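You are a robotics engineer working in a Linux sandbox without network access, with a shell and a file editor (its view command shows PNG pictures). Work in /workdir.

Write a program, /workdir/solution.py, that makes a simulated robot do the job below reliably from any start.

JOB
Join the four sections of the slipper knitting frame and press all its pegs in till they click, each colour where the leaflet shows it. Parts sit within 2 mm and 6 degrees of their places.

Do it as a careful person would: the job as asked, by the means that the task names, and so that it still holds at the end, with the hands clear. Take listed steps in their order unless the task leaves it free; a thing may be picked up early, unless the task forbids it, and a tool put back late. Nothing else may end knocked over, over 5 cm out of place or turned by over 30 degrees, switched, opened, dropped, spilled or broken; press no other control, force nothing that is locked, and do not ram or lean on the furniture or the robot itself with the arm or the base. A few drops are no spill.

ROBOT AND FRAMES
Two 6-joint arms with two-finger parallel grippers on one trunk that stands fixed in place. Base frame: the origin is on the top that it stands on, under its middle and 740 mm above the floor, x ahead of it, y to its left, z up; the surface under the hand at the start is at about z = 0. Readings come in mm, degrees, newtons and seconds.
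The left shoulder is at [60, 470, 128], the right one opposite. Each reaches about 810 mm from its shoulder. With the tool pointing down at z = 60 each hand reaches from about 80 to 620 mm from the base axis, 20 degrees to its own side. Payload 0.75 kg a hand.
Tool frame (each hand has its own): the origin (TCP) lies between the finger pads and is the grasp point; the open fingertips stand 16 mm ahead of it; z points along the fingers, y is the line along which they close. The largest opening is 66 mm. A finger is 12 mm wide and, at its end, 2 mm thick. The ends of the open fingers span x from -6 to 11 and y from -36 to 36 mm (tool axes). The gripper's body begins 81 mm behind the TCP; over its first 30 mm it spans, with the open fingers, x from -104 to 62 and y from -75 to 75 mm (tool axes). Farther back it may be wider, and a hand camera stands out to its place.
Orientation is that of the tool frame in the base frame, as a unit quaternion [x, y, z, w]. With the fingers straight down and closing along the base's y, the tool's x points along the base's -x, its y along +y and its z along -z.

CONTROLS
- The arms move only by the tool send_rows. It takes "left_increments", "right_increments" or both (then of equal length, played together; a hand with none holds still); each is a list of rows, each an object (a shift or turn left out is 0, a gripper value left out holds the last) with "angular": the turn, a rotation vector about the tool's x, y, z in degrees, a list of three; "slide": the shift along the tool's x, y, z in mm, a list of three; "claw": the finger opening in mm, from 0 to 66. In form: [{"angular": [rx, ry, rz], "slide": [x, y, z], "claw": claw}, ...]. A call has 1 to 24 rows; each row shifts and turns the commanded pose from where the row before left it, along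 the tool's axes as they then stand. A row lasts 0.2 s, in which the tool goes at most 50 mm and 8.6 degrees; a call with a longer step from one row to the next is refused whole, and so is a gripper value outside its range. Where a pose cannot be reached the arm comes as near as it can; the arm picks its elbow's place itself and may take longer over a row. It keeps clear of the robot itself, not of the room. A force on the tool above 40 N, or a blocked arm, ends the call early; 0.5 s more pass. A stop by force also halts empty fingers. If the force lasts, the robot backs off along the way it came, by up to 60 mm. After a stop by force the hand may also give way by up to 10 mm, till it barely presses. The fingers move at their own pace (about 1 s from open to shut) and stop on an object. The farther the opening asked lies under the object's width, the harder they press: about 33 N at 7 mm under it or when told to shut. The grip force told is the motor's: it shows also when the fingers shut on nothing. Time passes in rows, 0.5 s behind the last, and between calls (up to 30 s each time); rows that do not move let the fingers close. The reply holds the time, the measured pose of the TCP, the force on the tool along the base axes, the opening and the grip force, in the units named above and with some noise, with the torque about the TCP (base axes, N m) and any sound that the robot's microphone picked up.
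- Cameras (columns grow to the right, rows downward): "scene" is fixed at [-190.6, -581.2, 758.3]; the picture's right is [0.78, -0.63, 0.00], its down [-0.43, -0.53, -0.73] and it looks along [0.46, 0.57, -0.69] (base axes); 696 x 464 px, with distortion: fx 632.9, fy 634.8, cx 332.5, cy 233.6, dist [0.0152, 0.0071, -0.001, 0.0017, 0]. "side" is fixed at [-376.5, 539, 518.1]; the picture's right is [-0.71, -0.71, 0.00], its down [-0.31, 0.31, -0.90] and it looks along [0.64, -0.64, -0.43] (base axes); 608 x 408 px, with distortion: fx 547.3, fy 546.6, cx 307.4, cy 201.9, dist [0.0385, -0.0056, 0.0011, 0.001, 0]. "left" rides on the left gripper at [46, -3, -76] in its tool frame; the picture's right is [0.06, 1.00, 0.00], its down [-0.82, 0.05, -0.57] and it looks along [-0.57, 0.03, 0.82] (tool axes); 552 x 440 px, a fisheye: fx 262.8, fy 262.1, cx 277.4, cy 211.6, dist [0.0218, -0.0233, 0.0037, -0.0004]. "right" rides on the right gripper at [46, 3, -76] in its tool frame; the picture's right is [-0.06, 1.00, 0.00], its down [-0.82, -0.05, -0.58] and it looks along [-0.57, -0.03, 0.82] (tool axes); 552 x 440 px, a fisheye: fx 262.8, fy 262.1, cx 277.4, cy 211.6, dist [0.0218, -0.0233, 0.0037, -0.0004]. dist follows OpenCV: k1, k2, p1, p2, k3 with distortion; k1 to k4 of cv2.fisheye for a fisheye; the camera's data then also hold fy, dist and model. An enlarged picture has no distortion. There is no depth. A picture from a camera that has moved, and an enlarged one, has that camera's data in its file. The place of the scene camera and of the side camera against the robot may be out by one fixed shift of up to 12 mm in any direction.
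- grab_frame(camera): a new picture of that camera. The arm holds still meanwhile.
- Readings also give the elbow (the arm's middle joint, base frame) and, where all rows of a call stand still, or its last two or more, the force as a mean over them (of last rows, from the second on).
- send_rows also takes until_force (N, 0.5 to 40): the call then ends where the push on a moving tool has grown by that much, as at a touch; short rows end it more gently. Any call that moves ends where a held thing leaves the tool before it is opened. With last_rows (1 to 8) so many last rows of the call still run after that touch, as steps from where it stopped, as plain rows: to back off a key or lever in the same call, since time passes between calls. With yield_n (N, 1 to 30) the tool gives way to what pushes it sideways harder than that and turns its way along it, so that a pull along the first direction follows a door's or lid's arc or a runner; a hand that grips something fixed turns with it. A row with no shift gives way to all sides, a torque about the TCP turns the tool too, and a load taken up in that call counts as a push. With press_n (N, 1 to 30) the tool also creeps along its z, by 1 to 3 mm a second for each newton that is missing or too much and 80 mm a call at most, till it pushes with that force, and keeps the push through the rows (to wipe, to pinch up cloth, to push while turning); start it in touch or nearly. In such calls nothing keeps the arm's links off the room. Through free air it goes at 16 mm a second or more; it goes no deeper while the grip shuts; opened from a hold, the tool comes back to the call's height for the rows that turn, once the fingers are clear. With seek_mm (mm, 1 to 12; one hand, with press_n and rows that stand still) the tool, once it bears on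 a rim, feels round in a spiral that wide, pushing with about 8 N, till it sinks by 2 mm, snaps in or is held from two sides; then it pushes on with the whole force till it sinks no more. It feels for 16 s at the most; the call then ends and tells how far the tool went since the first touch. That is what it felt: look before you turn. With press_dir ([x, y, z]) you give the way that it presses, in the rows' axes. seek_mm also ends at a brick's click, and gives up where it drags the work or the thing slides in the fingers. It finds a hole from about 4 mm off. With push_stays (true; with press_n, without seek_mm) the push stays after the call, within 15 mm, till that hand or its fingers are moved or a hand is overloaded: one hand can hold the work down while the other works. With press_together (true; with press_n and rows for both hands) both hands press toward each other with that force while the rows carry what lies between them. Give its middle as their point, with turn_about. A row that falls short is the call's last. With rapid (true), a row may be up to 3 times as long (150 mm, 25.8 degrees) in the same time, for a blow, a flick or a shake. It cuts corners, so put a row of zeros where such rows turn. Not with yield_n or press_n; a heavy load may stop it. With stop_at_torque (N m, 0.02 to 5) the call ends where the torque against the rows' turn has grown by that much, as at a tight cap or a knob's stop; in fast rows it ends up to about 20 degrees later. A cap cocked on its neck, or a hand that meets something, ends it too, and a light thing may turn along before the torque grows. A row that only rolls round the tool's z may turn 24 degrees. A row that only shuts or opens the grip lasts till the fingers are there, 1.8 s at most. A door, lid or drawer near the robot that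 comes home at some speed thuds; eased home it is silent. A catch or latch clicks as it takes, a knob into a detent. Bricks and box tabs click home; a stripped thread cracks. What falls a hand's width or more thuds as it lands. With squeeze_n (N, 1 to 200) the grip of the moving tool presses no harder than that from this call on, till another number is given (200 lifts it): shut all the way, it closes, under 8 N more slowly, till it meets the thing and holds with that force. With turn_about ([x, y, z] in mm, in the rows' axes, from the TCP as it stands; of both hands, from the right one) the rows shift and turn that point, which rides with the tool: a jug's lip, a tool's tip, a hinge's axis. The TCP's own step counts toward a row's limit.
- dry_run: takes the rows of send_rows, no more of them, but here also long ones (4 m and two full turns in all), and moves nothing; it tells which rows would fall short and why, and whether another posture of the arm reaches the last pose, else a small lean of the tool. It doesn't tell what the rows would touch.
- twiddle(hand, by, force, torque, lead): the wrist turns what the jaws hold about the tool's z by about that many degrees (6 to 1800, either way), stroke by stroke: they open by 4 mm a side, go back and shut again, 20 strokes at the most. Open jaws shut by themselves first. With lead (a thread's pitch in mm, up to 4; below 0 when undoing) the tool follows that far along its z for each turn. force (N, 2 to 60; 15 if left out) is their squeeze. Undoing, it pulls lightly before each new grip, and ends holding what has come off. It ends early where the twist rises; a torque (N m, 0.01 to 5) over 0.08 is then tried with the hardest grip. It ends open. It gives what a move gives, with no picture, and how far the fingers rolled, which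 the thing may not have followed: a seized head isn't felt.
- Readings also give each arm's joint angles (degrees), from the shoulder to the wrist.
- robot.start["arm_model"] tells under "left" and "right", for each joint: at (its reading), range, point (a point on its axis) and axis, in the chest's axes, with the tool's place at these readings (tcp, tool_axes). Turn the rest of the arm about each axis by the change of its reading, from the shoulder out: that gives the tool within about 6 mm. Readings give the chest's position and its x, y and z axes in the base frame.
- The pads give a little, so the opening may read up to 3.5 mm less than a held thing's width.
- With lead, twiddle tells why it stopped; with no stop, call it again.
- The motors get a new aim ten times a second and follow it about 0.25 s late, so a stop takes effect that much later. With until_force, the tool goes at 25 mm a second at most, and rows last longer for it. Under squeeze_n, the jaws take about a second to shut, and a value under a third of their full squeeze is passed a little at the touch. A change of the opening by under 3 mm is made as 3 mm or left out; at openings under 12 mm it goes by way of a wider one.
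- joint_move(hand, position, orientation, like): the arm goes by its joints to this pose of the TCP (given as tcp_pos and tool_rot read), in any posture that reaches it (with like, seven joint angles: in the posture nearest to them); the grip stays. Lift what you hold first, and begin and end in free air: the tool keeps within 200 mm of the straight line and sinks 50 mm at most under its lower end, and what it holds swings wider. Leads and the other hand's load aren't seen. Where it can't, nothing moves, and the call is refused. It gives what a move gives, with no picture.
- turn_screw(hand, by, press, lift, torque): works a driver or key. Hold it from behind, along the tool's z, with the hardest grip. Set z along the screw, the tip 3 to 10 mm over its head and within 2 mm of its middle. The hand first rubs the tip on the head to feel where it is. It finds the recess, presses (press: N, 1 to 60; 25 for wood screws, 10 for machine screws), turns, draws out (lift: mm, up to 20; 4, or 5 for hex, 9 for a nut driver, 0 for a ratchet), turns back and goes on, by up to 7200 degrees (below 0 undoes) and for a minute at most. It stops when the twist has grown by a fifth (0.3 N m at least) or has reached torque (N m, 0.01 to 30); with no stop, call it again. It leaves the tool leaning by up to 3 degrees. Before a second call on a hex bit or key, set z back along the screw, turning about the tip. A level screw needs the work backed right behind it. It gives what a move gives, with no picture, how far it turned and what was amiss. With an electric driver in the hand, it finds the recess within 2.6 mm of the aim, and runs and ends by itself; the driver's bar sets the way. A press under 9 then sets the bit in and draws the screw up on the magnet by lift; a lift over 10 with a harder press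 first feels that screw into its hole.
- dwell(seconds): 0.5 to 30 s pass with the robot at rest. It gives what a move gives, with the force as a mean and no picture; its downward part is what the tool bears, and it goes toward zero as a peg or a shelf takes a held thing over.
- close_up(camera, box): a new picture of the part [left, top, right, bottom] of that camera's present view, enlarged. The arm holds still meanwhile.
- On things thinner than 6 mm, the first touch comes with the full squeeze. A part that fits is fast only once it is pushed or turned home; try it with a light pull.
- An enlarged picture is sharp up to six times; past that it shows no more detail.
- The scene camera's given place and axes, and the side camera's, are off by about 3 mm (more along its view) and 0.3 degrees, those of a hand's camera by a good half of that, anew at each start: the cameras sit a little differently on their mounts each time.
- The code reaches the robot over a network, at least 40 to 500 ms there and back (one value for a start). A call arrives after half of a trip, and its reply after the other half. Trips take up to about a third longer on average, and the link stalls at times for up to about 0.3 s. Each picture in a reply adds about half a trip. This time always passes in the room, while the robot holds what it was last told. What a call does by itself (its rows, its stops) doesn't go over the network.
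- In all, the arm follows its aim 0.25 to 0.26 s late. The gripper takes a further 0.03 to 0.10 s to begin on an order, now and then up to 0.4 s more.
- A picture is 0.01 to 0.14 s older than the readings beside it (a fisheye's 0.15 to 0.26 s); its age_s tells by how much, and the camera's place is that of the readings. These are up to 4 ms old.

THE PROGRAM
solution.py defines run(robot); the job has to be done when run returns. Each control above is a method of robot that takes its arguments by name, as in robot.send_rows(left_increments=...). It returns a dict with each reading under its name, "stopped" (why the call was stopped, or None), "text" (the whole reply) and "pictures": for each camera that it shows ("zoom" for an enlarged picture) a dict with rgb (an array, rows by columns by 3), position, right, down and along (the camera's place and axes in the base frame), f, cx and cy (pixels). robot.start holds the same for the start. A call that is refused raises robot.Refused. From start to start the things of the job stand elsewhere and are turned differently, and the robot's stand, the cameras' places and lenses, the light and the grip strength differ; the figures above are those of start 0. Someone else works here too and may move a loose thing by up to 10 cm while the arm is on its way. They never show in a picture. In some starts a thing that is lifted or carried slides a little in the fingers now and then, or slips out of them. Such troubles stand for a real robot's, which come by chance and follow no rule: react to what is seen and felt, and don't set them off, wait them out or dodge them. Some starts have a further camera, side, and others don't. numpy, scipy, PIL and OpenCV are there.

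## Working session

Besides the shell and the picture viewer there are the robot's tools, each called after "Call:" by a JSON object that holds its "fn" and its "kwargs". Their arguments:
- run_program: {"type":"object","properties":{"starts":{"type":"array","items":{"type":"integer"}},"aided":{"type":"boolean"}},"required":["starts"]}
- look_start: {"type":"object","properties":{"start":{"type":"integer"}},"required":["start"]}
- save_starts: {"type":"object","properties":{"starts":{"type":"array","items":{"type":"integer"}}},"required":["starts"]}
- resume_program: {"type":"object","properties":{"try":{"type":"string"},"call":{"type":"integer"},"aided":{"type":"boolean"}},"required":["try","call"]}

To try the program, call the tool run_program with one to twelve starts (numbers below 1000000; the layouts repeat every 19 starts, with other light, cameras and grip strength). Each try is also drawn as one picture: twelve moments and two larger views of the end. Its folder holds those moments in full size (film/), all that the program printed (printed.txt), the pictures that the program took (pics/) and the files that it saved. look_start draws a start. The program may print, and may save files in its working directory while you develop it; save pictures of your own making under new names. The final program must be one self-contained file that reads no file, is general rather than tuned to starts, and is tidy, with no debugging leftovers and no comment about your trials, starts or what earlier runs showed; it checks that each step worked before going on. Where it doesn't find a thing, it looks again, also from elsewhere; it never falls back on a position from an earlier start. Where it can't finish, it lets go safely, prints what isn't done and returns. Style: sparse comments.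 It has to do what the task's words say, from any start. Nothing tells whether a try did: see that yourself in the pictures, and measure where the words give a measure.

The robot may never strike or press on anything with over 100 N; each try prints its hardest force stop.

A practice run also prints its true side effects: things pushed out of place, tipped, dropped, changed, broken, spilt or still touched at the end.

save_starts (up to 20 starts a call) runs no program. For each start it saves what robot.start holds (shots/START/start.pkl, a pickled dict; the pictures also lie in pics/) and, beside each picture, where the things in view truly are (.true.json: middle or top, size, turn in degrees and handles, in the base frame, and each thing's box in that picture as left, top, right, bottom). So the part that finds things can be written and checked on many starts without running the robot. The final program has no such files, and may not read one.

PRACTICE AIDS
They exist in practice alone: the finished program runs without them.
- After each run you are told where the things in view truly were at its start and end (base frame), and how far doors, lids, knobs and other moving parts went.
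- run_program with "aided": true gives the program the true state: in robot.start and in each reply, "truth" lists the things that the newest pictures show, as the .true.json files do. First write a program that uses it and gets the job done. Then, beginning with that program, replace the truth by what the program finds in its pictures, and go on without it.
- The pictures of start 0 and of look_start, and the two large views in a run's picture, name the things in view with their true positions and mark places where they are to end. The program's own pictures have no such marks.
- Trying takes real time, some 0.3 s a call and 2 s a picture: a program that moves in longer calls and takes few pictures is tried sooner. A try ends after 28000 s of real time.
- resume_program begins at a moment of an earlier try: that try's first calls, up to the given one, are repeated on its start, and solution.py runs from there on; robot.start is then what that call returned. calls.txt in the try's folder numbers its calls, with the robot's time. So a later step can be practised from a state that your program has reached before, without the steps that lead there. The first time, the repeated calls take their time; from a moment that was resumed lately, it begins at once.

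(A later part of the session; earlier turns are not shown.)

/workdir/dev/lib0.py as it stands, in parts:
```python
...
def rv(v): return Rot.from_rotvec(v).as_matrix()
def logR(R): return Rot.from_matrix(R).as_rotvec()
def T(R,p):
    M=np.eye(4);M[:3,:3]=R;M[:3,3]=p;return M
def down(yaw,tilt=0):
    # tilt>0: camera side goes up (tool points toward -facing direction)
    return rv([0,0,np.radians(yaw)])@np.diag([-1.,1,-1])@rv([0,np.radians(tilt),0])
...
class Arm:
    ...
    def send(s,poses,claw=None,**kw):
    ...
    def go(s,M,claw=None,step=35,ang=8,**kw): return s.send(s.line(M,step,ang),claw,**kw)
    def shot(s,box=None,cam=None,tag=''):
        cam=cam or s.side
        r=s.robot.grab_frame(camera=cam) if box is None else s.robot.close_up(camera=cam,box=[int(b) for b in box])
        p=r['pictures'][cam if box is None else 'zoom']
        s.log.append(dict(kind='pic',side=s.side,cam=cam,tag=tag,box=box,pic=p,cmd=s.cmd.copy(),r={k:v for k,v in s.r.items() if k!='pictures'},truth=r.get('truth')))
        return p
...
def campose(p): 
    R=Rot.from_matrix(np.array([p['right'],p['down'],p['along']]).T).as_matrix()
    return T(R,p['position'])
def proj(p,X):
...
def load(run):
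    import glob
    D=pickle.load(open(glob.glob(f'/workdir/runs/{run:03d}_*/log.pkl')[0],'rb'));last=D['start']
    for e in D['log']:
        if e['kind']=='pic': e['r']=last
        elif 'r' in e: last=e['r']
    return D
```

```bash
cd /workdir; cat > dev/a2.py <<'EOF'
import sys; sys.path.insert(0,'/workdir/dev')
from lib0 import *
from scipy.optimize import least_squares
np.set_printoptions(precision=2,suppress=True,linewidth=200)
run=4;D=load(run);B=pickle.load(open(f'dev/ba{run}.pkl','rb'))
P=[e for e in D['log'] if e['kind']=='pic' and e['box'] is None]
C=B['C'].copy();X=B['X'];C0=np.array([campose(e['pic']) for e in P]);ok=B['n']>25
# similarity to read positions
a=C[ok,:3,3];b=C0[ok,:3,3];am,bm=a.mean(0),b.mean(0)
U,S,Vt=np.linalg.svd((b-bm).T@(a-am));R=U@Vt;s=S.sum()/((a-am)**2).sum();print('scale',s,np.degrees(logR(R)))
X=(X-am)@R.T*s+bm;C[:,:3,3]=(C[:,:3,3]-am)@R.T*s+bm;C[:,:3,:3]=R@C[:,:3,:3]
g=B['cnt']>=8
f=least_squares(lambda v:X[g,2]-v[0]-v[1]*(X[g,0]-300)-v[2]*X[g,1],[8,0,0],loss='cauchy',f_scale=1);print('plane',f.x[0],np.degrees(f.x[1:]),np.percentile(f.fun,[5,25,50,75,95]))
for k in range(0,90,3):
    if not ok[k]: continue
    e=P[k];s_=e['side'];r=e['r'];M=T(Rot.from_quat(r[s_+'_tool_rot']).as_matrix(),r[s_+'_tcp_pos'])
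    Mt=C[k]@np.linalg.inv(C0[k])@M
    print(s_[0],B['n'][k],np.array(r[s_+'_joint angles'])[J],'dtcp',Mt[:3,3]-M[:3,3],'world',np.degrees(logR(Mt[:3,:3]@M[:3,:3].T)),'tool',np.degrees(logR(M[:3,:3].T@Mt[:3,:3])))
pickle.dump(dict(C=C,X=X,n=B['n'],cnt=B['cnt']),open(f'dev/bb{run}.pkl','wb'))
EOF
python3 dev/a2.py
```

```text
scale 2.11635349288096 [-1.02 -8.02 -0.09]
plane 14.361678718827504 [ 2.7  -0.73] [-7.06 -1.93  0.65  7.57 22.66]
r 32 [ 45.6   6.9 112.8   2.  104.4   3.6] dtcp [ 4.94 -3.27 -2.78] world [-0.25 -3.65  1.32] tool [ 2.78 -2.57  0.9 ]
r 125 [46.1 36.1 59.5 31.1 99.6 67.1] dtcp [ 5.    3.52 -5.  ] world [-0.43 -3.5  -0.2 ] tool [-0.78 -3.44 -0.22]
r 73 [52.8 27.7 74.9 45.2 70.7 91.6] dtcp [ 4.19  2.5  -4.86] world [-0.71 -3.24 -0.61] tool [-1.94 -2.56 -1.02]
r 153 [ 70.7  42.4  43.2  -5.7 115.6 -14.2] dtcp [-0.47  5.69 -4.38] world [ 0.69 -3.    1.41] tool [ 3.22 -1.04 -0.22]
r 92 [ 56.    4.8 104.4 -16.7 101.8 -27.6] dtcp [ 5.12  0.18 -0.02] world [ 0.38 -3.01  2.11] tool [ 3.64 -0.66 -0.03]
r 98 [ 62.8  38.8  50.8  -0.8  91.6 -30.4] dtcp [ 0.37  6.04 -2.64] world [ 0.56 -3.26  1.23] tool [ 3.32 -0.38 -1.15]
r 88 [ 66.6  18.7  86.3  -0.6  76.5 104.4] dtcp [ 1.8   2.65 -0.18] world [ 0.51 -3.19  1.48] tool [-2.38 -2.24 -1.39]
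r 112 [ 52.7 -10.3 117.1  -0.8  74.1  11.6] dtcp [4.81 1.07 4.47] world [ 0.08 -3.51  1.42] tool [ 2.28 -2.71 -1.36]
r 115 [ 71.    7.1 100.1 -19.5  64.8  66. ] dtcp [-0.6   5.31  3.71] world [ 0.53 -2.78  2.24] tool [-0.69 -2.87 -2.06]
r 126 [58.6 18.4 76.3 -0.2 86.5 -2.8] dtcp [3.21 5.48 1.06] world [ 0.31 -3.3   1.29] tool [ 2.78 -1.85 -1.24]
r 127 [ 41.7   4.2  99.3  -0.2  77.5 -19.4] dtcp [6.56 1.7  3.41] world [-0.34 -3.7   1.36] tool [ 3.42 -1.49 -1.31]
r 43 [ 72.6  22.4  85.1   3.9  54.2 -12.7] dtcp [-3.19  4.39  0.37] world [ 0.62 -2.7   1.37] tool [ 2.04 -0.94 -2.13]
r 44 [67.8 20.2 87.7 -0.4 73.5  7.7] dtcp [ 0.2   2.77 -1.33] world [ 0.79 -3.27  1.65] tool [ 2.48 -2.32 -1.57]
r 118 [ 45.6  10.  106.7  47.2  73.1  70. ] dtcp [ 4.77 -2.11 -4.81] world [-1.22 -3.61 -0.33] tool [-1.38 -3.47 -0.81]
l 41 [ 46.6 -15.7 124.5  -0.9  70.7 -66.2] dtcp [ 3.33 -0.29  0.67] world [-0.29 -2.74 -0.45] tool [-2.64  0.8   0.43]
l 66 [ 51.3  -1.9 102.8 -20.6  82.6 -79. ] dtcp [ 5.88 -1.88  2.7 ] world [-0.31 -2.4  -0.46] tool [-1.99  1.43 -0.26]
l 132 [ 57.6  41.8  47.7   9.2 108.7  31. ] dtcp [ 5.86 -4.19  1.77] world [-0.61 -2.62  0.01] tool [-0.64 -2.59 -0.3 ]
l 101 [ 61.4  -1.6 102.3  -1.2  80.3 -62.8] dtcp [ 5.33 -3.54  2.28] world [-0.57 -2.57 -0.33] tool [-2.45  0.98  0.26]
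l 55 [ 49.1  -0.2 110.3  17.2  59.2 -59.6] dtcp [ 4.3  -1.52  0.4 ] world [-0.48 -2.59 -0.42] tool [-2.36  0.03  1.25]
l 31 [ 57.4  36.9  67.7  -5.6 109.9  -7.5] dtcp [ 6.32 -3.66  1.08] world [-0.92 -2.04 -0.57] tool [-1.5  -1.71 -0.39]
l 123 [ 67.4  22.4  81.3 -18.4  66.4  59.7] dtcp [ 3.25 -5.15  5.57] world [-0.69 -2.75 -0.48] tool [ 0.18 -2.85  0.37]
l 82 [ 77.   -3.1 110.7 -20.1  64.4  67.3] dtcp [ 0.55 -4.22  5.66] world [-0.94 -2.79 -0.57] tool [ 0.26 -2.95  0.44]
l 107 [ 52.6  19.8  76.8  19.   78.7 101.1] dtcp [ 4.8  -2.38  1.69] world [-0.45 -2.63 -0.18] tool [ 2.14 -1.28  0.95]
l 47 [ 58.4  16.7  89.  -40.2  97.5 -60. ] dtcp [ 6.19 -3.48  3.85] world [-0.34 -2.26 -0.52] tool [-1.84  0.88 -1.16]
l 127 [70.2 18.6 84.8 -1.1 77.8 37.4] dtcp [ 3.98 -5.01  4.21] world [-0.94 -2.69 -0.41] tool [-0.68 -2.77  0.33]
l 29 [ 50.   15.9  96.9  14.8 110.   20.6] dtcp [ 4.15 -0.72 -2.42] world [-0.67 -2.31 -0.44] tool [-0.67 -2.34 -0.1 ]
l 143 [ 74.8  28.3  63.5  -5.5 108.6 -13. ] dtcp [ 4.99 -6.7   3.74] world [-1.01 -2.57 -0.11] tool [-2.38 -1.13 -0.82]
l 121 [78.1 10.8 90.6 -9.7 61.6 25.9] dtcp [ 2.69 -5.94  6.29] world [-1.12 -2.88 -0.32] tool [-1.54 -2.56  0.82]
```

```bash
cd /workdir; cat > solution.py <<'EOF'
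import sys; sys.path.insert(0,'/workdir/dev')
from lib0 import *
def run(robot):
    log=[]
    L=Arm(robot,'left',log);R=Arm(robot,'right',log)
    def look(A,P,yaw,tilt,d,size,tag,extra=()):
        Rt=down(yaw,tilt);P=np.array(P,float)
        ray=np.array([-np.sin(np.radians(25)),0,np.cos(np.radians(25))])
        p=P-Rt@(np.array([46,0,-76])+d*ray)
        A.go(T(Rt,p+[0,0,50]));A.go(T(Rt,p),step=15);A.send([A.cmd]*3)
        pic=A.shot(tag=tag)
        C=campose(pic);C[:3,:3]=rv(np.radians([0,-3,0]))@C[:3,:3];C[:3,3]+=[-1,0,0]
        for Q,sz in [(P,size)]+list(extra):
            u=proj(pic,(np.array(Q)-C[:3,3])@C[:3,:3]);h=max(46,263*sz/2/d)
            A.shot([max(0,u[0]-h),max(0,u[1]-h),u[0]+h,u[1]+h],tag=tag)
        A.go(T(Rt,p+[0,0,50]))
    look(R,[148,-267,24],0,25,150,115,'lug')
    look(R,[148,-267,24],90,0,150,115,'lug')
    look(R,[258,-318,26],0,25,125,70,'str')
    look(R,[258,-318,26],60,0,125,70,'str')
    look(R,[293,-173,14],20,25,125,60,'opeg')
    look(R,[243,-233,14],70,25,125,60,'wpeg')
    look(R,[205,-150,14],0,25,125,70,'ypeg')
    look(R,[345,-150,20],0,10,220,230,'rack')
    look(R,[265,-268,20],0,0,130,50,'block')
    R.go(T(down(0),[300,-400,200]))
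    look(L,[184,221,26],0,25,150,115,'plain')
    look(L,[184,221,26],-80,0,150,115,'plain')
    look(L,[186,55,26],-60,10,125,70,'str')
    look(L,[345,190,20],0,10,220,230,'rack')
    look(L,[344,343,6],0,10,130,70,'wtable')
    pickle.dump(dict(log=log,start=robot.start),open('log.pkl','wb'))
EOF
cat > dev/mont.py <<'EOF'
import cv2,numpy as np
def mont(ims,fn,cols=3,size=552,labels=None):
    out=[]
    for k,i in enumerate(ims):
        s=size/max(i.shape[:2]);i=cv2.resize(i,None,fx=s,fy=s,interpolation=cv2.INTER_AREA if s<1 else cv2.INTER_CUBIC)
        o=np.zeros((size,size,3),np.uint8);o[:i.shape[0],:i.shape[1]]=i[:size,:size]
        if labels is not None: cv2.putText(o,str(labels[k]),(5,18),0,.55,(255,0,255),2)
        out.append(o)
    while len(out)%cols: out.append(out[0]*0)
    cv2.imwrite('/workdir/v/'+fn,np.vstack([np.hstack(out[i:i+cols]) for i in range(0,len(out),cols)])[:,:,::-1])
EOF
```

```text
(no output)
```

Call:
{"fn": "run_program", "kwargs": {"starts": [16]}}

```text
start 16: the program ran to its end; ended at 88 s after 85 calls; force stops 0; side effects: none; picture: runs/005_start16/film.png
truly, at the start (base frame, mm): lugged frame end middle [148.0, -267.0, 15.0], turned 138.0 degrees; plain frame end middle [184.0, 221.0, 17.0], turned -125.0 degrees; straight frame section middle [186.0, 55.0, 17.0], turned 18.0 degrees; straight frame section middle [258.0, -318.0, 17.0], turned 93.0 degrees; orange frame peg middle [295.0, 233.0, 14.0], turned -164.0 degrees; white frame peg middle [390.0, -33.0, 14.0], turned 111.0 degrees; white frame peg middle [380.0, -123.0, 14.0], turned 95.0 degrees; orange frame peg middle [293.0, -173.0, 14.0], turned 109.0 degrees; white frame peg middle [344.0, 343.0, 6.0], turned -71.0 degrees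; white frame peg middle [335.0, -31.0, 14.0], turned 149.0 degrees; orange frame peg middle [389.0, 110.0, 14.0], turned -99.0 degrees; white frame peg middle [167.0, 115.0, 13.0], turned 79.0 degrees; white frame peg middle [302.0, 158.0, 14.0], turned -130.0 degrees; orange frame peg middle [391.0, -397.0, 6.0], turned 174.0 degrees; white frame peg middle [243.0, -233.0, 14.0], turned 164.0 degrees; white frame peg middle [435.0, -193.0, 6.0], turned -66.0 degrees
truly, at the end (base frame, mm): lugged frame end middle [148.0, -267.0, 15.0], turned 138.0 degrees; plain frame end middle [184.0, 221.0, 17.0], turned -125.0 degrees; straight frame section middle [186.0, 55.0, 17.0], turned 18.0 degrees; straight frame section middle [258.0, -318.0, 17.0], turned 93.0 degrees; orange frame peg middle [295.0, 233.0, 14.0], turned -164.0 degrees; white frame peg middle [390.0, -33.0, 14.0], turned 111.0 degrees; white frame peg middle [380.0, -123.0, 14.0], turned 95.0 degrees; orange frame peg middle [293.0, -173.0, 14.0], turned 109.0 degrees; white frame peg middle [344.0, 343.0, 6.0], turned -71.0 degrees; white frame peg middle [335.0, -31.0, 14.0], turned 149.0 degrees; orange frame peg middle [389.0, 110.0, 14.0], turned -99.0 degrees; white frame peg middle [167.0, 115.0, 13.0], turned 79.0 degrees; white frame peg middle [302.0, 158.0, 14.0], turned -130.0 degrees; orange frame peg middle [391.0, -397.0, 6.0], turned 174.0 degrees; white frame peg middle [243.0, -233.0, 14.0], turned 164.0 degrees; white frame peg middle [435.0, -193.0, 6.0], turned -66.0 degrees
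```

```bash
cd /workdir; ls runs; python3 -c "
import sys; sys.path.insert(0,'dev')
from lib0 import *
from mont import mont
D=load(5);P=[e for e in D['log'] if e['kind']=='pic' and e['box'] is not None]
mont([e['pic']['rgb'] for e in P],'a.png',5,330,[f'{i} {e[\"tag\"]}' for i,e in enumerate(P)])
"
```

```text
002_start16
003_start16
004_start16
005_start16
```

View /workdir/v/a.png

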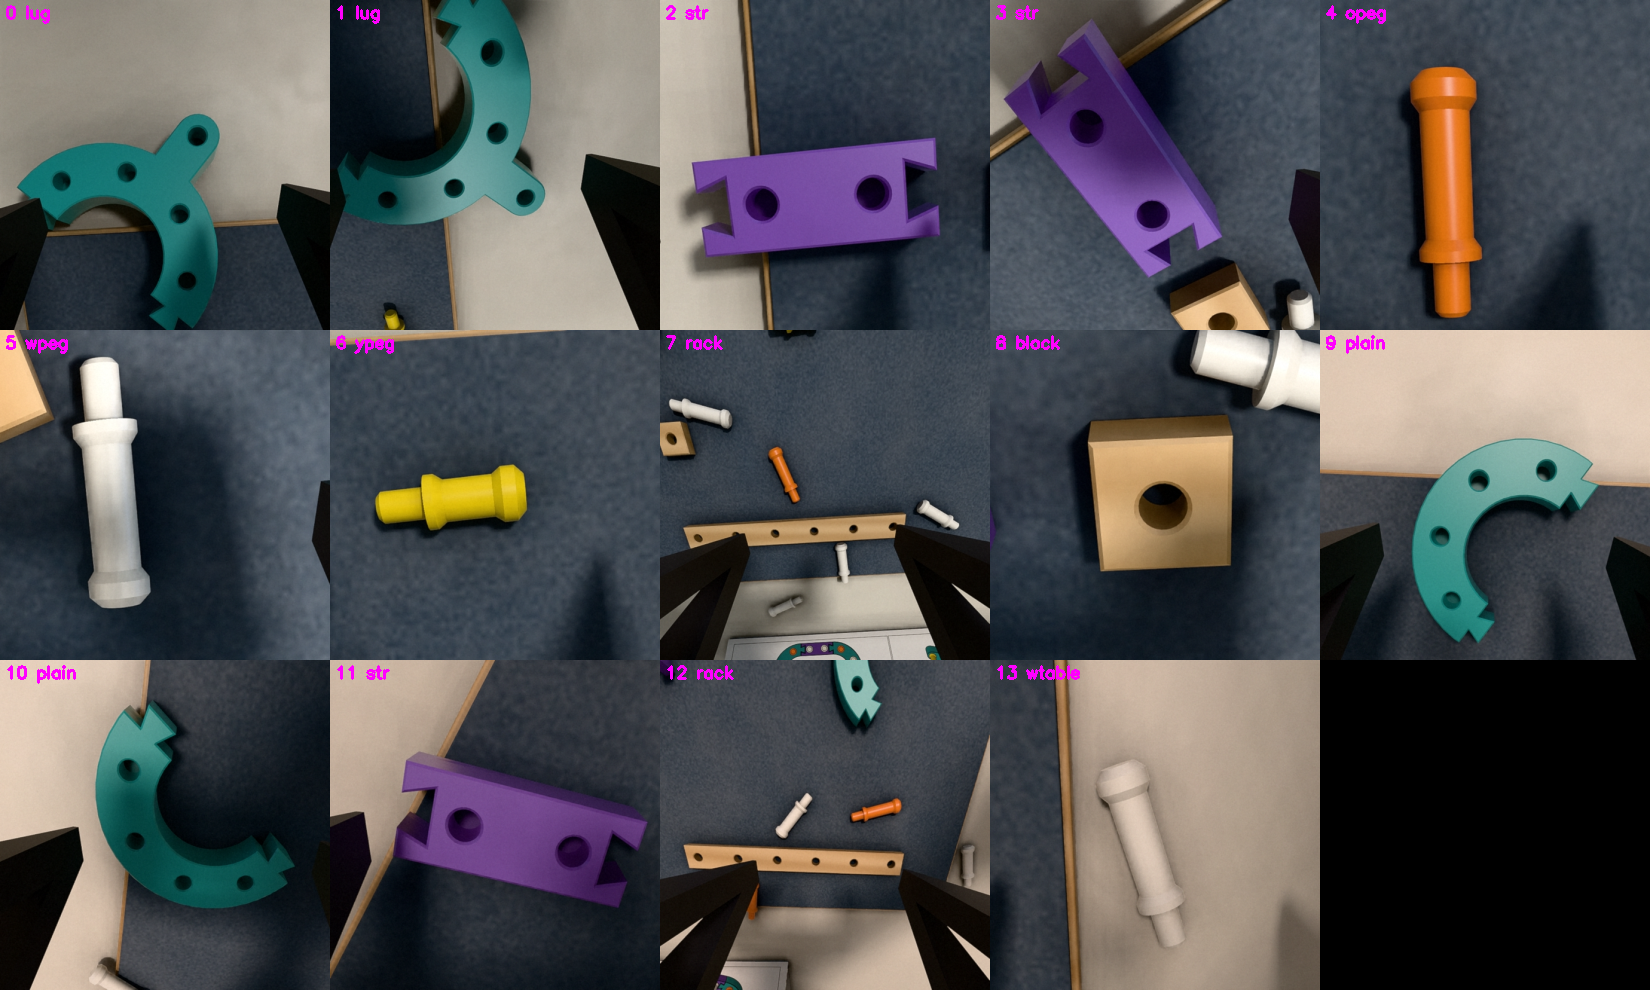

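```bash
cd /workdir; python3 -c "
import sys; sys.path.insert(0,'dev')
from lib0 import *
from mont import mont
D=load(5);P=[e for e in D['log'] if e['kind']=='pic' and e['box'] is not None]
g=lambda i:(255*(i/255.)**.7).astype(np.uint8)
mont([g(P[i]['pic']['rgb']) for i in (2,4,9,6)],'a.png',2,828)
for i in (2,4,9,6): p=P[i]['pic'];print(p['f'],p['cx'],p['cy'],p['position'],p['along'],p['rgb'].shape,P[i]['box'])
"
```

```text
876.2 283.4 512.0 [ 258.2 -313.8  156.2] [ 0.1882 -0.04   -0.9813] (552, 552, 3) [np.float64(202.55694763441272), np.float64(76.10706008326743), np.float64(349.8369476344127), np.float64(223.38706008326744)]
1032.4 255.1 562.0 [ 294.2 -168.9  141.4] [ 0.1866  0.0222 -0.9822] (552, 552, 3) [np.float64(219.1297636058663), np.float64(83.64503366576628), np.float64(345.3697636058663), np.float64(209.8850336657663)]
584.0 298.7 467.9 [185.5 221.2 176.9] [ 0.1944  0.0386 -0.9802] (552, 552, 3) [np.float64(169.84349928041223), np.float64(44.29981325263634), np.float64(371.47683261374556), np.float64(245.93314658596967)]
872.1 279.5 522.8 [ 206.4 -145.9  142.4] [ 0.1886 -0.0436 -0.9811] (552, 552, 3) [np.float64(203.45671853272063), np.float64(73.52452568705324), np.float64(350.7367185327206), np.float64(220.80452568705323)]
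```

View /workdir/v/a.png

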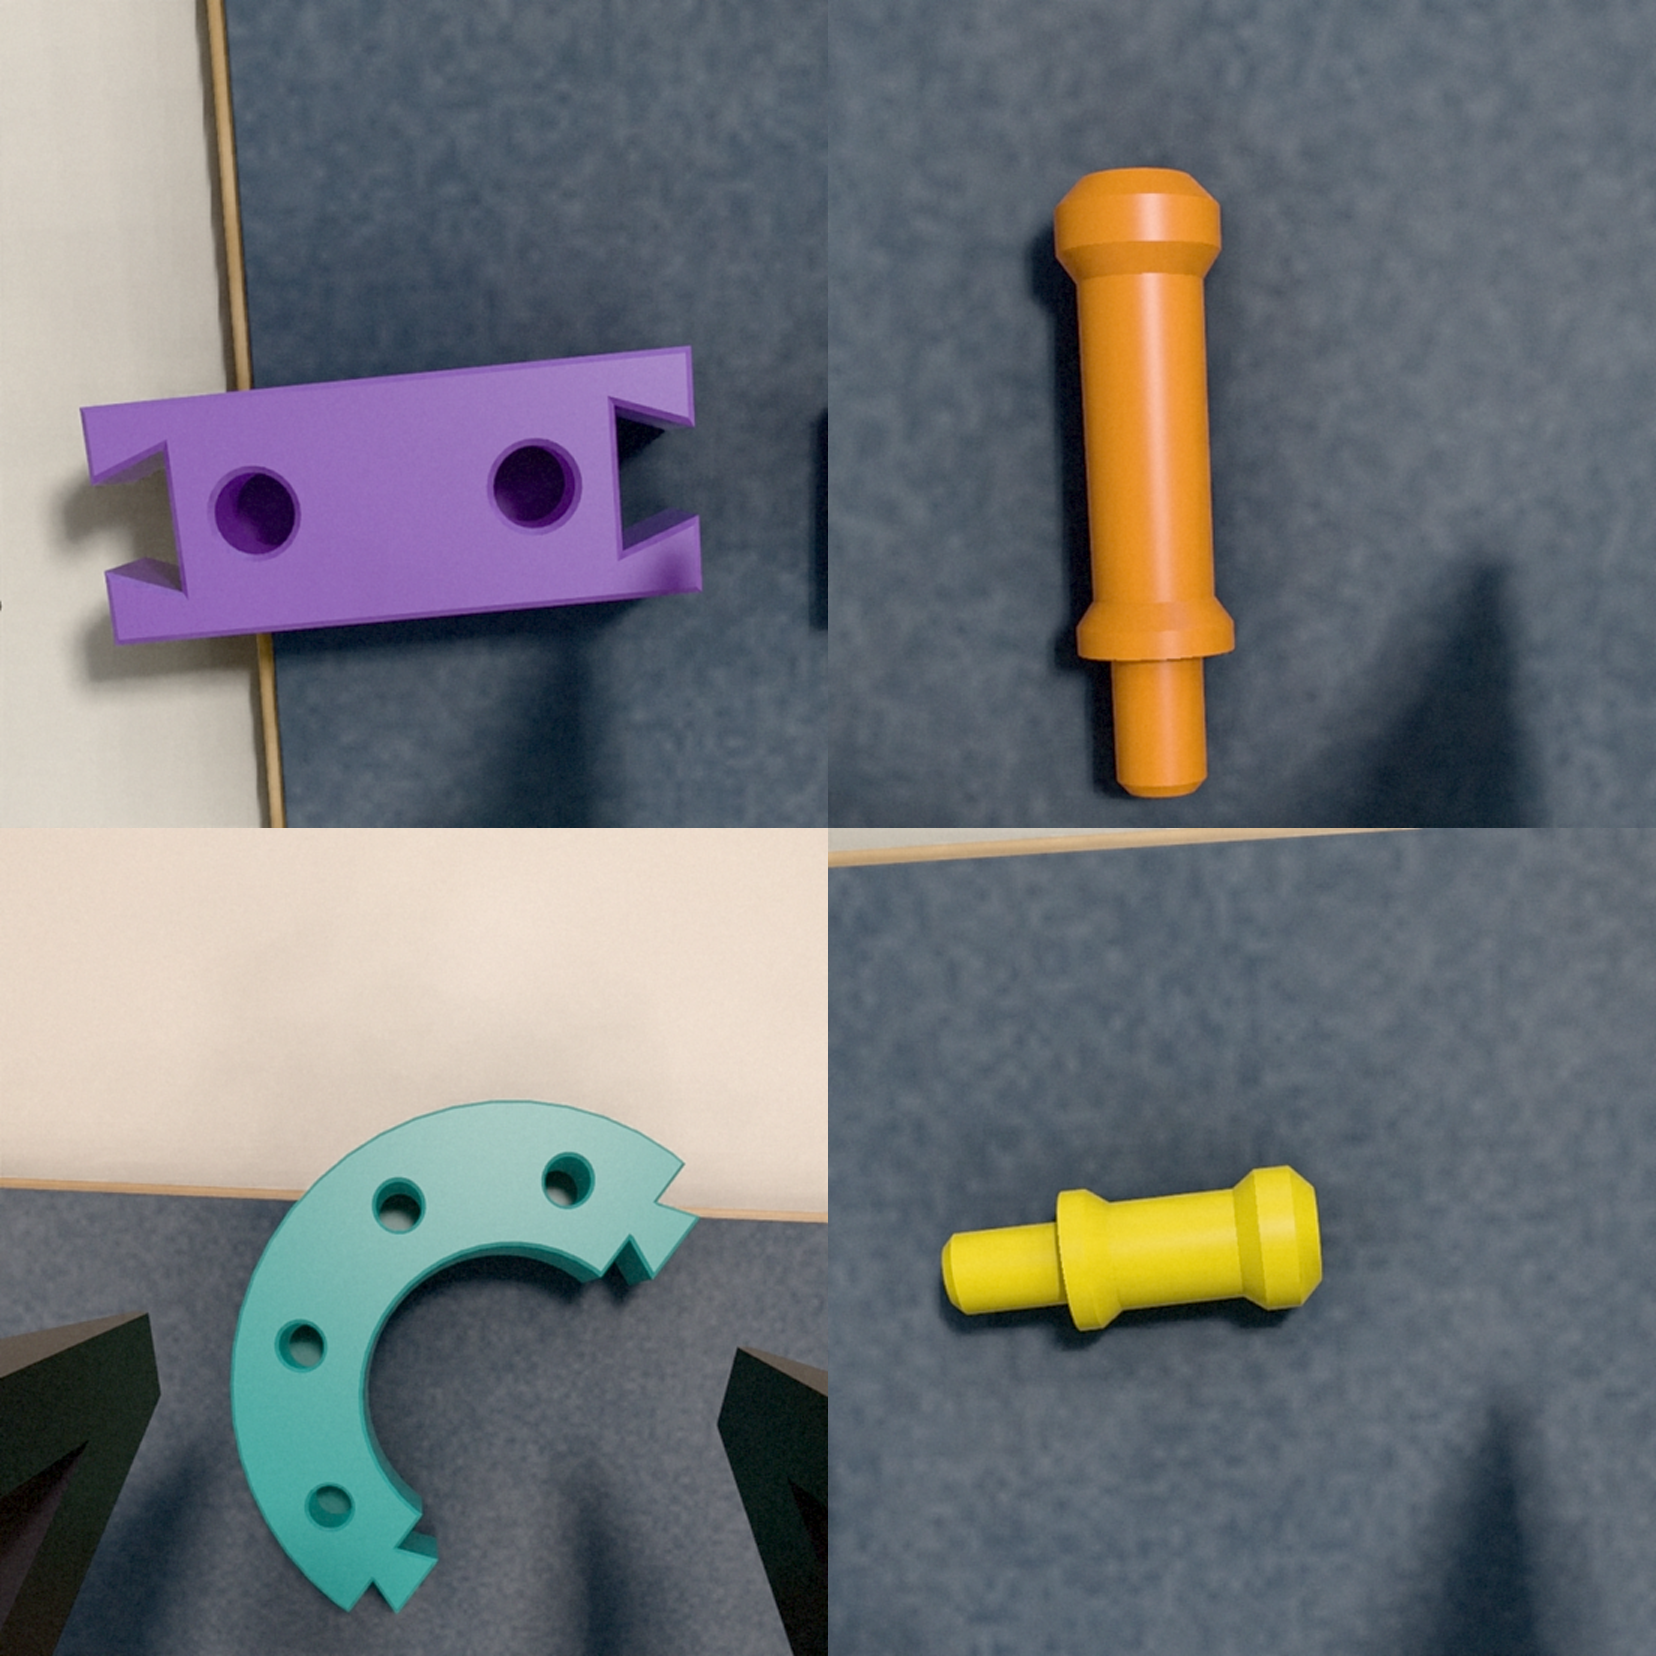

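```bash
cd /workdir; cat > dev/vis0.py <<'EOF'
from lib0 import *
def inv(M):
    R=M[:3,:3].T; return T(R,-R@M[:3,3])
def app(M,P): return np.asarray(P,float)@M[:3,:3].T+M[:3,3]
def planar(x,y,z,yaw): return T(rv([0,0,np.radians(yaw)]),[x,y,z])
def arc(r,a,b,n,c=(0,0)):
    t=np.radians(np.linspace(a,b,n)); return [(c[0]+r*np.cos(u),c[1]+r*np.sin(u)) for u in t]
class Prism:
    def __init__(s,poly,h,holes=(),hr=3.7,step=1.2,counts=None,c=0.4,bottom=True):
        s.poly=P=np.array(poly,float);s.h=h;s.c=c;s.holes=np.array(holes,float).reshape(-1,2);s.hr=hr;s.bottom=bottom
        D=np.roll(P,-1,0)-P;L=np.linalg.norm(D,axis=1)
        s.counts=np.maximum(1,np.round(L/step)).astype(int) if counts is None else counts
        s.p=np.vstack([a+d*((np.arange(k)+.5)/k)[:,None] for a,d,k in zip(P,D,s.counts)])
        s.t=np.repeat(D/L[:,None],s.counts,0);s.n=np.c_[s.t[:,1],-s.t[:,0]]
        s.lo=P.min(0)-1;s.mask=np.zeros(((P.max(0)-s.lo+1)[::-1]*4).astype(int),np.uint8)
        cv2.fillPoly(s.mask,[np.round((P-s.lo)*4*16).astype(np.int32)],1,shift=4);s.mask=cv2.erode(s.mask,np.ones((3,3)))
    def hides(s,P,eye):
        d=eye-P;out=np.zeros(len(P),bool)
        for z in np.linspace(0.5,s.h-0.7,12):
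            k=(z-P[:,2])/d[:,2];q=((P[:,:2]+k[:,None]*d[:,:2]-s.lo)*4).round().astype(int)
            ok=(k>0)&(k<1)&(q>=0).all(1)&(q[:,0]<s.mask.shape[1])&(q[:,1]<s.mask.shape[0])
            out[ok]|=s.mask[q[ok,1],q[ok,0]]>0
        return out
    def contour(s,eye):
        c,h=s.c,s.h;N=len(s.p);f=((eye[:2]-s.p)*s.n).sum(1);up=eye[2]-h
        ins=np.where(f>0,c/2,np.where(-f>up,c,0))
        top=np.c_[s.p-s.n*ins[:,None],h-c+ins];t=np.c_[s.t,np.zeros(N)]
        insb=np.where(f>eye[2],c,0);bot=np.c_[s.p-s.n*insb[:,None],c-insb]
        vb=(f>0)&~s.hides(bot,eye)&s.bottom
        a=np.linspace(0,2*np.pi,16,endpoint=False);u=np.c_[np.cos(a),np.sin(a),0*a]
        hp=(np.c_[s.holes,np.full(len(s.holes),h-c)][:,None]+s.hr*u).reshape(-1,3);ht=np.tile(np.c_[u[:,1],-u[:,0],0*a],(len(s.holes),1))
        kind=np.r_[np.where(f>0,1,0),np.where(vb,0,-1),np.full(len(hp),2)]
        return np.vstack([top,bot,hp]),np.vstack([t,t,ht]),kind
def straight(d):
    L,W,dep,m,b,hx,hr=d[:7]
    half=[(L,-W),(L,-m),(L-dep,-b),(L-dep,b),(L,m),(L,W)]
    return half+[(-x,-y) for x,y in half],[(hx,0),(-hx,0)],hr
def end(d,lug):
    Ro,Ri,tl,nk,tp,Rh,a1,a2,hr,lx,lw,lr=d[:12];Rm=36
    ten=lambda y:[(0,y+nk),(-tl,y+tp),(-tl,y-tp),(0,y-nk)]
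    if lug:
        a=np.degrees(np.arcsin(lw/Ro));o=arc(Ro,-90,-a,30)+arc(lw,-90,90,16,(lr,0))+arc(Ro,a,90,30)
    else:o=arc(Ro,-90,90,70)
    H=[(Rh*np.cos(np.radians(t)),Rh*np.sin(np.radians(t))) for t in (-a2,-a1,a1,a2)]+([(lx,0)] if lug else [])
    return o+ten(Rm)+arc(Ri,90,-90,40)+ten(-Rm),H,hr
def features(rgb,sig=0.8):
    g=cv2.GaussianBlur(rgb.astype(np.float32),(0,0),sig);g=np.sqrt(g+4)
    m=g.mean(2,keepdims=True);return np.concatenate([m,(g-m)*1.5],2)
def find_edges(F,uv,nv,R,sig):
    t=np.arange(-R-1,R+1.01,1.0);tv=np.c_[-nv[:,1],nv[:,0]];S=0
    for o in (-1.2,0,1.2):
        q=(uv[:,None]+t[:,None]*nv[:,None]+o*tv[:,None]).astype(np.float32)
        S=S+cv2.remap(F,q[...,0],q[...,1],cv2.INTER_LINEAR,borderMode=cv2.BORDER_REPLICATE)/3
    g=np.linalg.norm(S[:,1:]-S[:,:-1],axis=2);tm=(t[1:]+t[:-1])/2
    pk=(g[:,1:-1]>=g[:,:-2])&(g[:,1:-1]>g[:,2:]);sc=np.where(pk,np.sqrt(g[:,1:-1])*np.exp(-.5*(tm[1:-1]/sig)**2),0)
    k=sc.argmax(1)+1;i=np.arange(len(uv));a,b,c=g[i,k-1],g[i,k],g[i,k+1]
    return tm[k]+np.clip(.5*(a-c)/np.minimum(a-2*b+c,-1e-6),-.5,.5),np.where(sc.max(1)>0,b,0)
def measure(p,F,shape,M,R,sig,mask=None):
    P,Tn,kind=shape.contour(inv(M)[:3,3]);X=app(M,P);uv=proj(p,X);d=proj(p,X+0.05*Tn@M[:3,:3].T)-uv
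    nv=np.c_[-d[:,1],d[:,0]]/(np.linalg.norm(d,axis=1)[:,None]+1e-12);h,w=F.shape[:2]
    ok=(kind>=0)&(X[:,2]>5)&(uv[:,0]>3)&(uv[:,0]<w-4)&(uv[:,1]>3)&(uv[:,1]<h-4)
    if mask is not None: ok[ok]&=mask[uv[ok,1].astype(int),uv[ok,0].astype(int)]>0
    i=np.where(ok)[0]
    if len(i)==0: return i,uv[i],nv[i],np.zeros(0),kind[i],P[i]
    off,g=find_edges(F,uv[i],nv[i],R,sig)
    wt=np.clip((g-0.06)/0.2,0,1)*np.where(kind[i]==1,0.4,1)
    return i,uv[i]+off[:,None]*nv[i],nv[i],wt,kind[i],P[i]
def nudge(M,x): return M@T(rv(x[3:6]),x[:3])
def fit(p,F,shape,M,ranges=(16,12,8,6,4,3,2,2),prior=(5,5,5,.05,.05,.1),mask=None):
    M0=M;W=1/np.array(prior)**2
    for R in ranges:
        i,q,nv,wt,kind,P=measure(p,F,shape,M,R,R*.7,mask)
        for _ in range(3):
            res=lambda x:((proj(p,app(nudge(M,x),P))-q)*nv).sum(1)
            r=res(np.zeros(6));Jm=np.array([(res(np.eye(6)[k]*1e-4)-r)/1e-4 for k in range(6)]).T
            w=wt/(1+(r/(R*.3))**2)**2/ max(1,R*.3)**2
            Dm=inv(M0)@M;e=np.r_[Dm[:3,3],logR(Dm[:3,:3])]
            M=nudge(M,-np.linalg.solve(Jm.T@(Jm*w[:,None])+np.diag(W),Jm.T@(w*r)+W*e))
    return M,float(np.mean((np.abs(r)<1)&(wt>0))) if len(r) else 0
def draw(p,items,k=1.5):
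    im=cv2.resize((255*(p['rgb']/255.)**.7).astype(np.uint8),None,fx=k,fy=k,interpolation=cv2.INTER_CUBIC)
    for shape,M in items:
        P,_,kind=shape.contour(inv(M)[:3,3]);X=app(M,P)
        for u,kd,z in zip(proj(p,X),kind,X[:,2]):
            if kd>=0 and z>5 and abs(u).max()<5000: cv2.circle(im,tuple(np.round(((u+.5)*k-.5)*8).astype(int)),8,[(255,0,0),(255,255,0),(0,255,0)][kd],-1,cv2.LINE_AA,3)
    return im
EOF
cat > dev/g1.py <<'EOF'
import sys; sys.path.insert(0,'/workdir/dev')
from vis0 import *
from mont import mont
from scipy.optimize import least_squares
np.set_printoptions(precision=2,suppress=True,linewidth=200)
D=load(5);P=[e['pic'] for e in D['log'] if e['kind']=='pic' and e['box'] is not None]
ds=np.array([28,11,7.2,4.2,7.2,13,3.7]);de=np.array([47,25,7,4,7,36,22.5,67.5,3.7,62,9,62])
def mk(kind,ds,de,counts=None):
    poly,H,hr=straight(ds) if kind=='s' else end(de,kind=='l')
    return Prism(poly,18,H,hr,counts=counts)
# hole pixels in the 330 px montage tiles
H={0:('l',[(61,181),(126,172),(180,213),(187,281),(197,135)]),1:('l',[(491,53),(497,132),(454,188),(387,200),(525,198)]),
   2:('s',[(762,203),(873,192)]),3:('s',[(1086,127),(1152,215)]),9:('p',[(1546,470),(1479,481),(1440,536),(1451,600)]),10:('p',[(128,770),(135,841),(183,883),(245,883)]),11:('s',[(464,824),(572,851)])}
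items=[]
for k,(kind,uv) in H.items():
    p=P[k];uv=(np.array(uv)%330)*552/330;sh=mk(kind,ds,de);C=campose(p);C[:3,:3]=rv(np.radians([0,-3,0]))@C[:3,:3];best=None
    for order in (list(range(len(uv))),[3,2,1,0,4][:len(uv)] if kind!='s' else [0,1]):
      for yaw in range(0,360,90):
        M0=inv(C)@planar(C[0,3],C[1,3],8,yaw)
        f=least_squares(lambda x:np.r_[(proj(p,app(nudge(M0,x),np.c_[sh.holes,np.full(len(uv),17.6)]))-uv[order]).ravel(),x[2]/3,x[3:5]*20],np.zeros(6))
        if best is None or f.cost<best[0]:best=(f.cost,nudge(M0,f.x))
    F=features(p['rgb']);M,qq=fit(p,F,sh,best[1]);items.append([p,F,kind,M,sh.counts]);print(k,best[0],qq)
for R in (6,4,3,2,2):
    ms=[measure(p,F,mk(kind,ds,de,cn),M,R,R*.7) for p,F,kind,M,cn in items]
    def res(x):
        o=[x[[0,7]]*100,x[:19]*.1]
        for j,((p,F,kind,M,cn),(i,q,nv,wt,kd,_)) in enumerate(zip(items,ms)):
            Pm=mk(kind,ds+x[:7],de+x[7:19],cn).contour(inv(M)[:3,3])[0][i]
            o.append(((proj(p,app(nudge(M,x[19+6*j:]),Pm))-q)*nv).sum(1)*wt)
        return np.concatenate(o)
    f=least_squares(res,np.zeros(19+6*len(items)),loss='cauchy',f_scale=.5,x_scale='jac',max_nfev=12,diff_step=None)
    ds=ds+f.x[:7];de=de+f.x[7:19]
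    for j,it in enumerate(items): it[3]=nudge(it[3],f.x[19+6*j:])
    print(ds,de,np.median(np.abs(f.fun)))
for p,F,kind,M,cn in items:
    W=campose(p)@M;print(kind,W[:3,3],np.degrees(np.arcsin(W[:2,2])))
mont([draw(items[j][0],[(mk(items[j][2],ds,de),items[j][3])]) for j in (0,1,3,5)],'a.png',2,700)
EOF
time python3 dev/g1.py
```

```text
0 8.58727137947485 0.8720173535791758
1 12.9753997139978 0.7797979797979798
2 1.989442036572814 0.8317757009345794
3 0.489333326608789 0.7269372693726938
9 1.1616442366784492 0.6940639269406392
10 0.5196914032366443 0.7956521739130434
11 0.000509848386996953 0.7154150197628458
[27.99 11.14  7.13  4.35  7.1  13.04  3.71] [47.   24.91  7.19  3.76  6.45 36.09 22.48 67.53  3.67 62.1   9.   61.99] 0.24463255520190813
[27.99 11.14  7.13  4.44  7.09 13.04  3.71] [47.   24.9   7.17  3.73  6.43 36.08 22.47 67.48  3.66 62.07  8.99 61.96] 0.23898306436629144
[27.99 11.14  7.13  4.45  7.09 13.04  3.71] [47.   24.88  7.17  3.74  6.41 36.09 22.46 67.45  3.66 62.05  8.98 61.93] 0.2292535531464429
[27.99 11.14  7.13  4.45  7.09 13.04  3.71] [47.   24.87  7.17  3.75  6.39 36.09 22.45 67.44  3.66 62.05  8.98 61.92] 0.21975906170135173
[27.99 11.14  7.13  4.45  7.09 13.04  3.71] [47.   24.87  7.17  3.75  6.4  36.09 22.45 67.44  3.66 62.04  8.98 61.92] 0.2208956978330628
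l [ 170.66 -293.38   15.57] [-9.21 -2.08]
l [ 174.18 -299.37   11.7 ] [-10.17  -1.07]
s [ 255.27 -320.44   14.22] [ 4.42 -0.06]
s [ 256.41 -324.74    9.5 ] [1.88 0.27]
p [191.58 235.86   9.18] [1.42 0.63]
p [190.97 239.13   6.24] [1.11 0.75]
s [183.46  57.22   7.16] [1.02 0.3 ]
real	0m24.350s
user	0m27.522s
sys	0m0.144s
```

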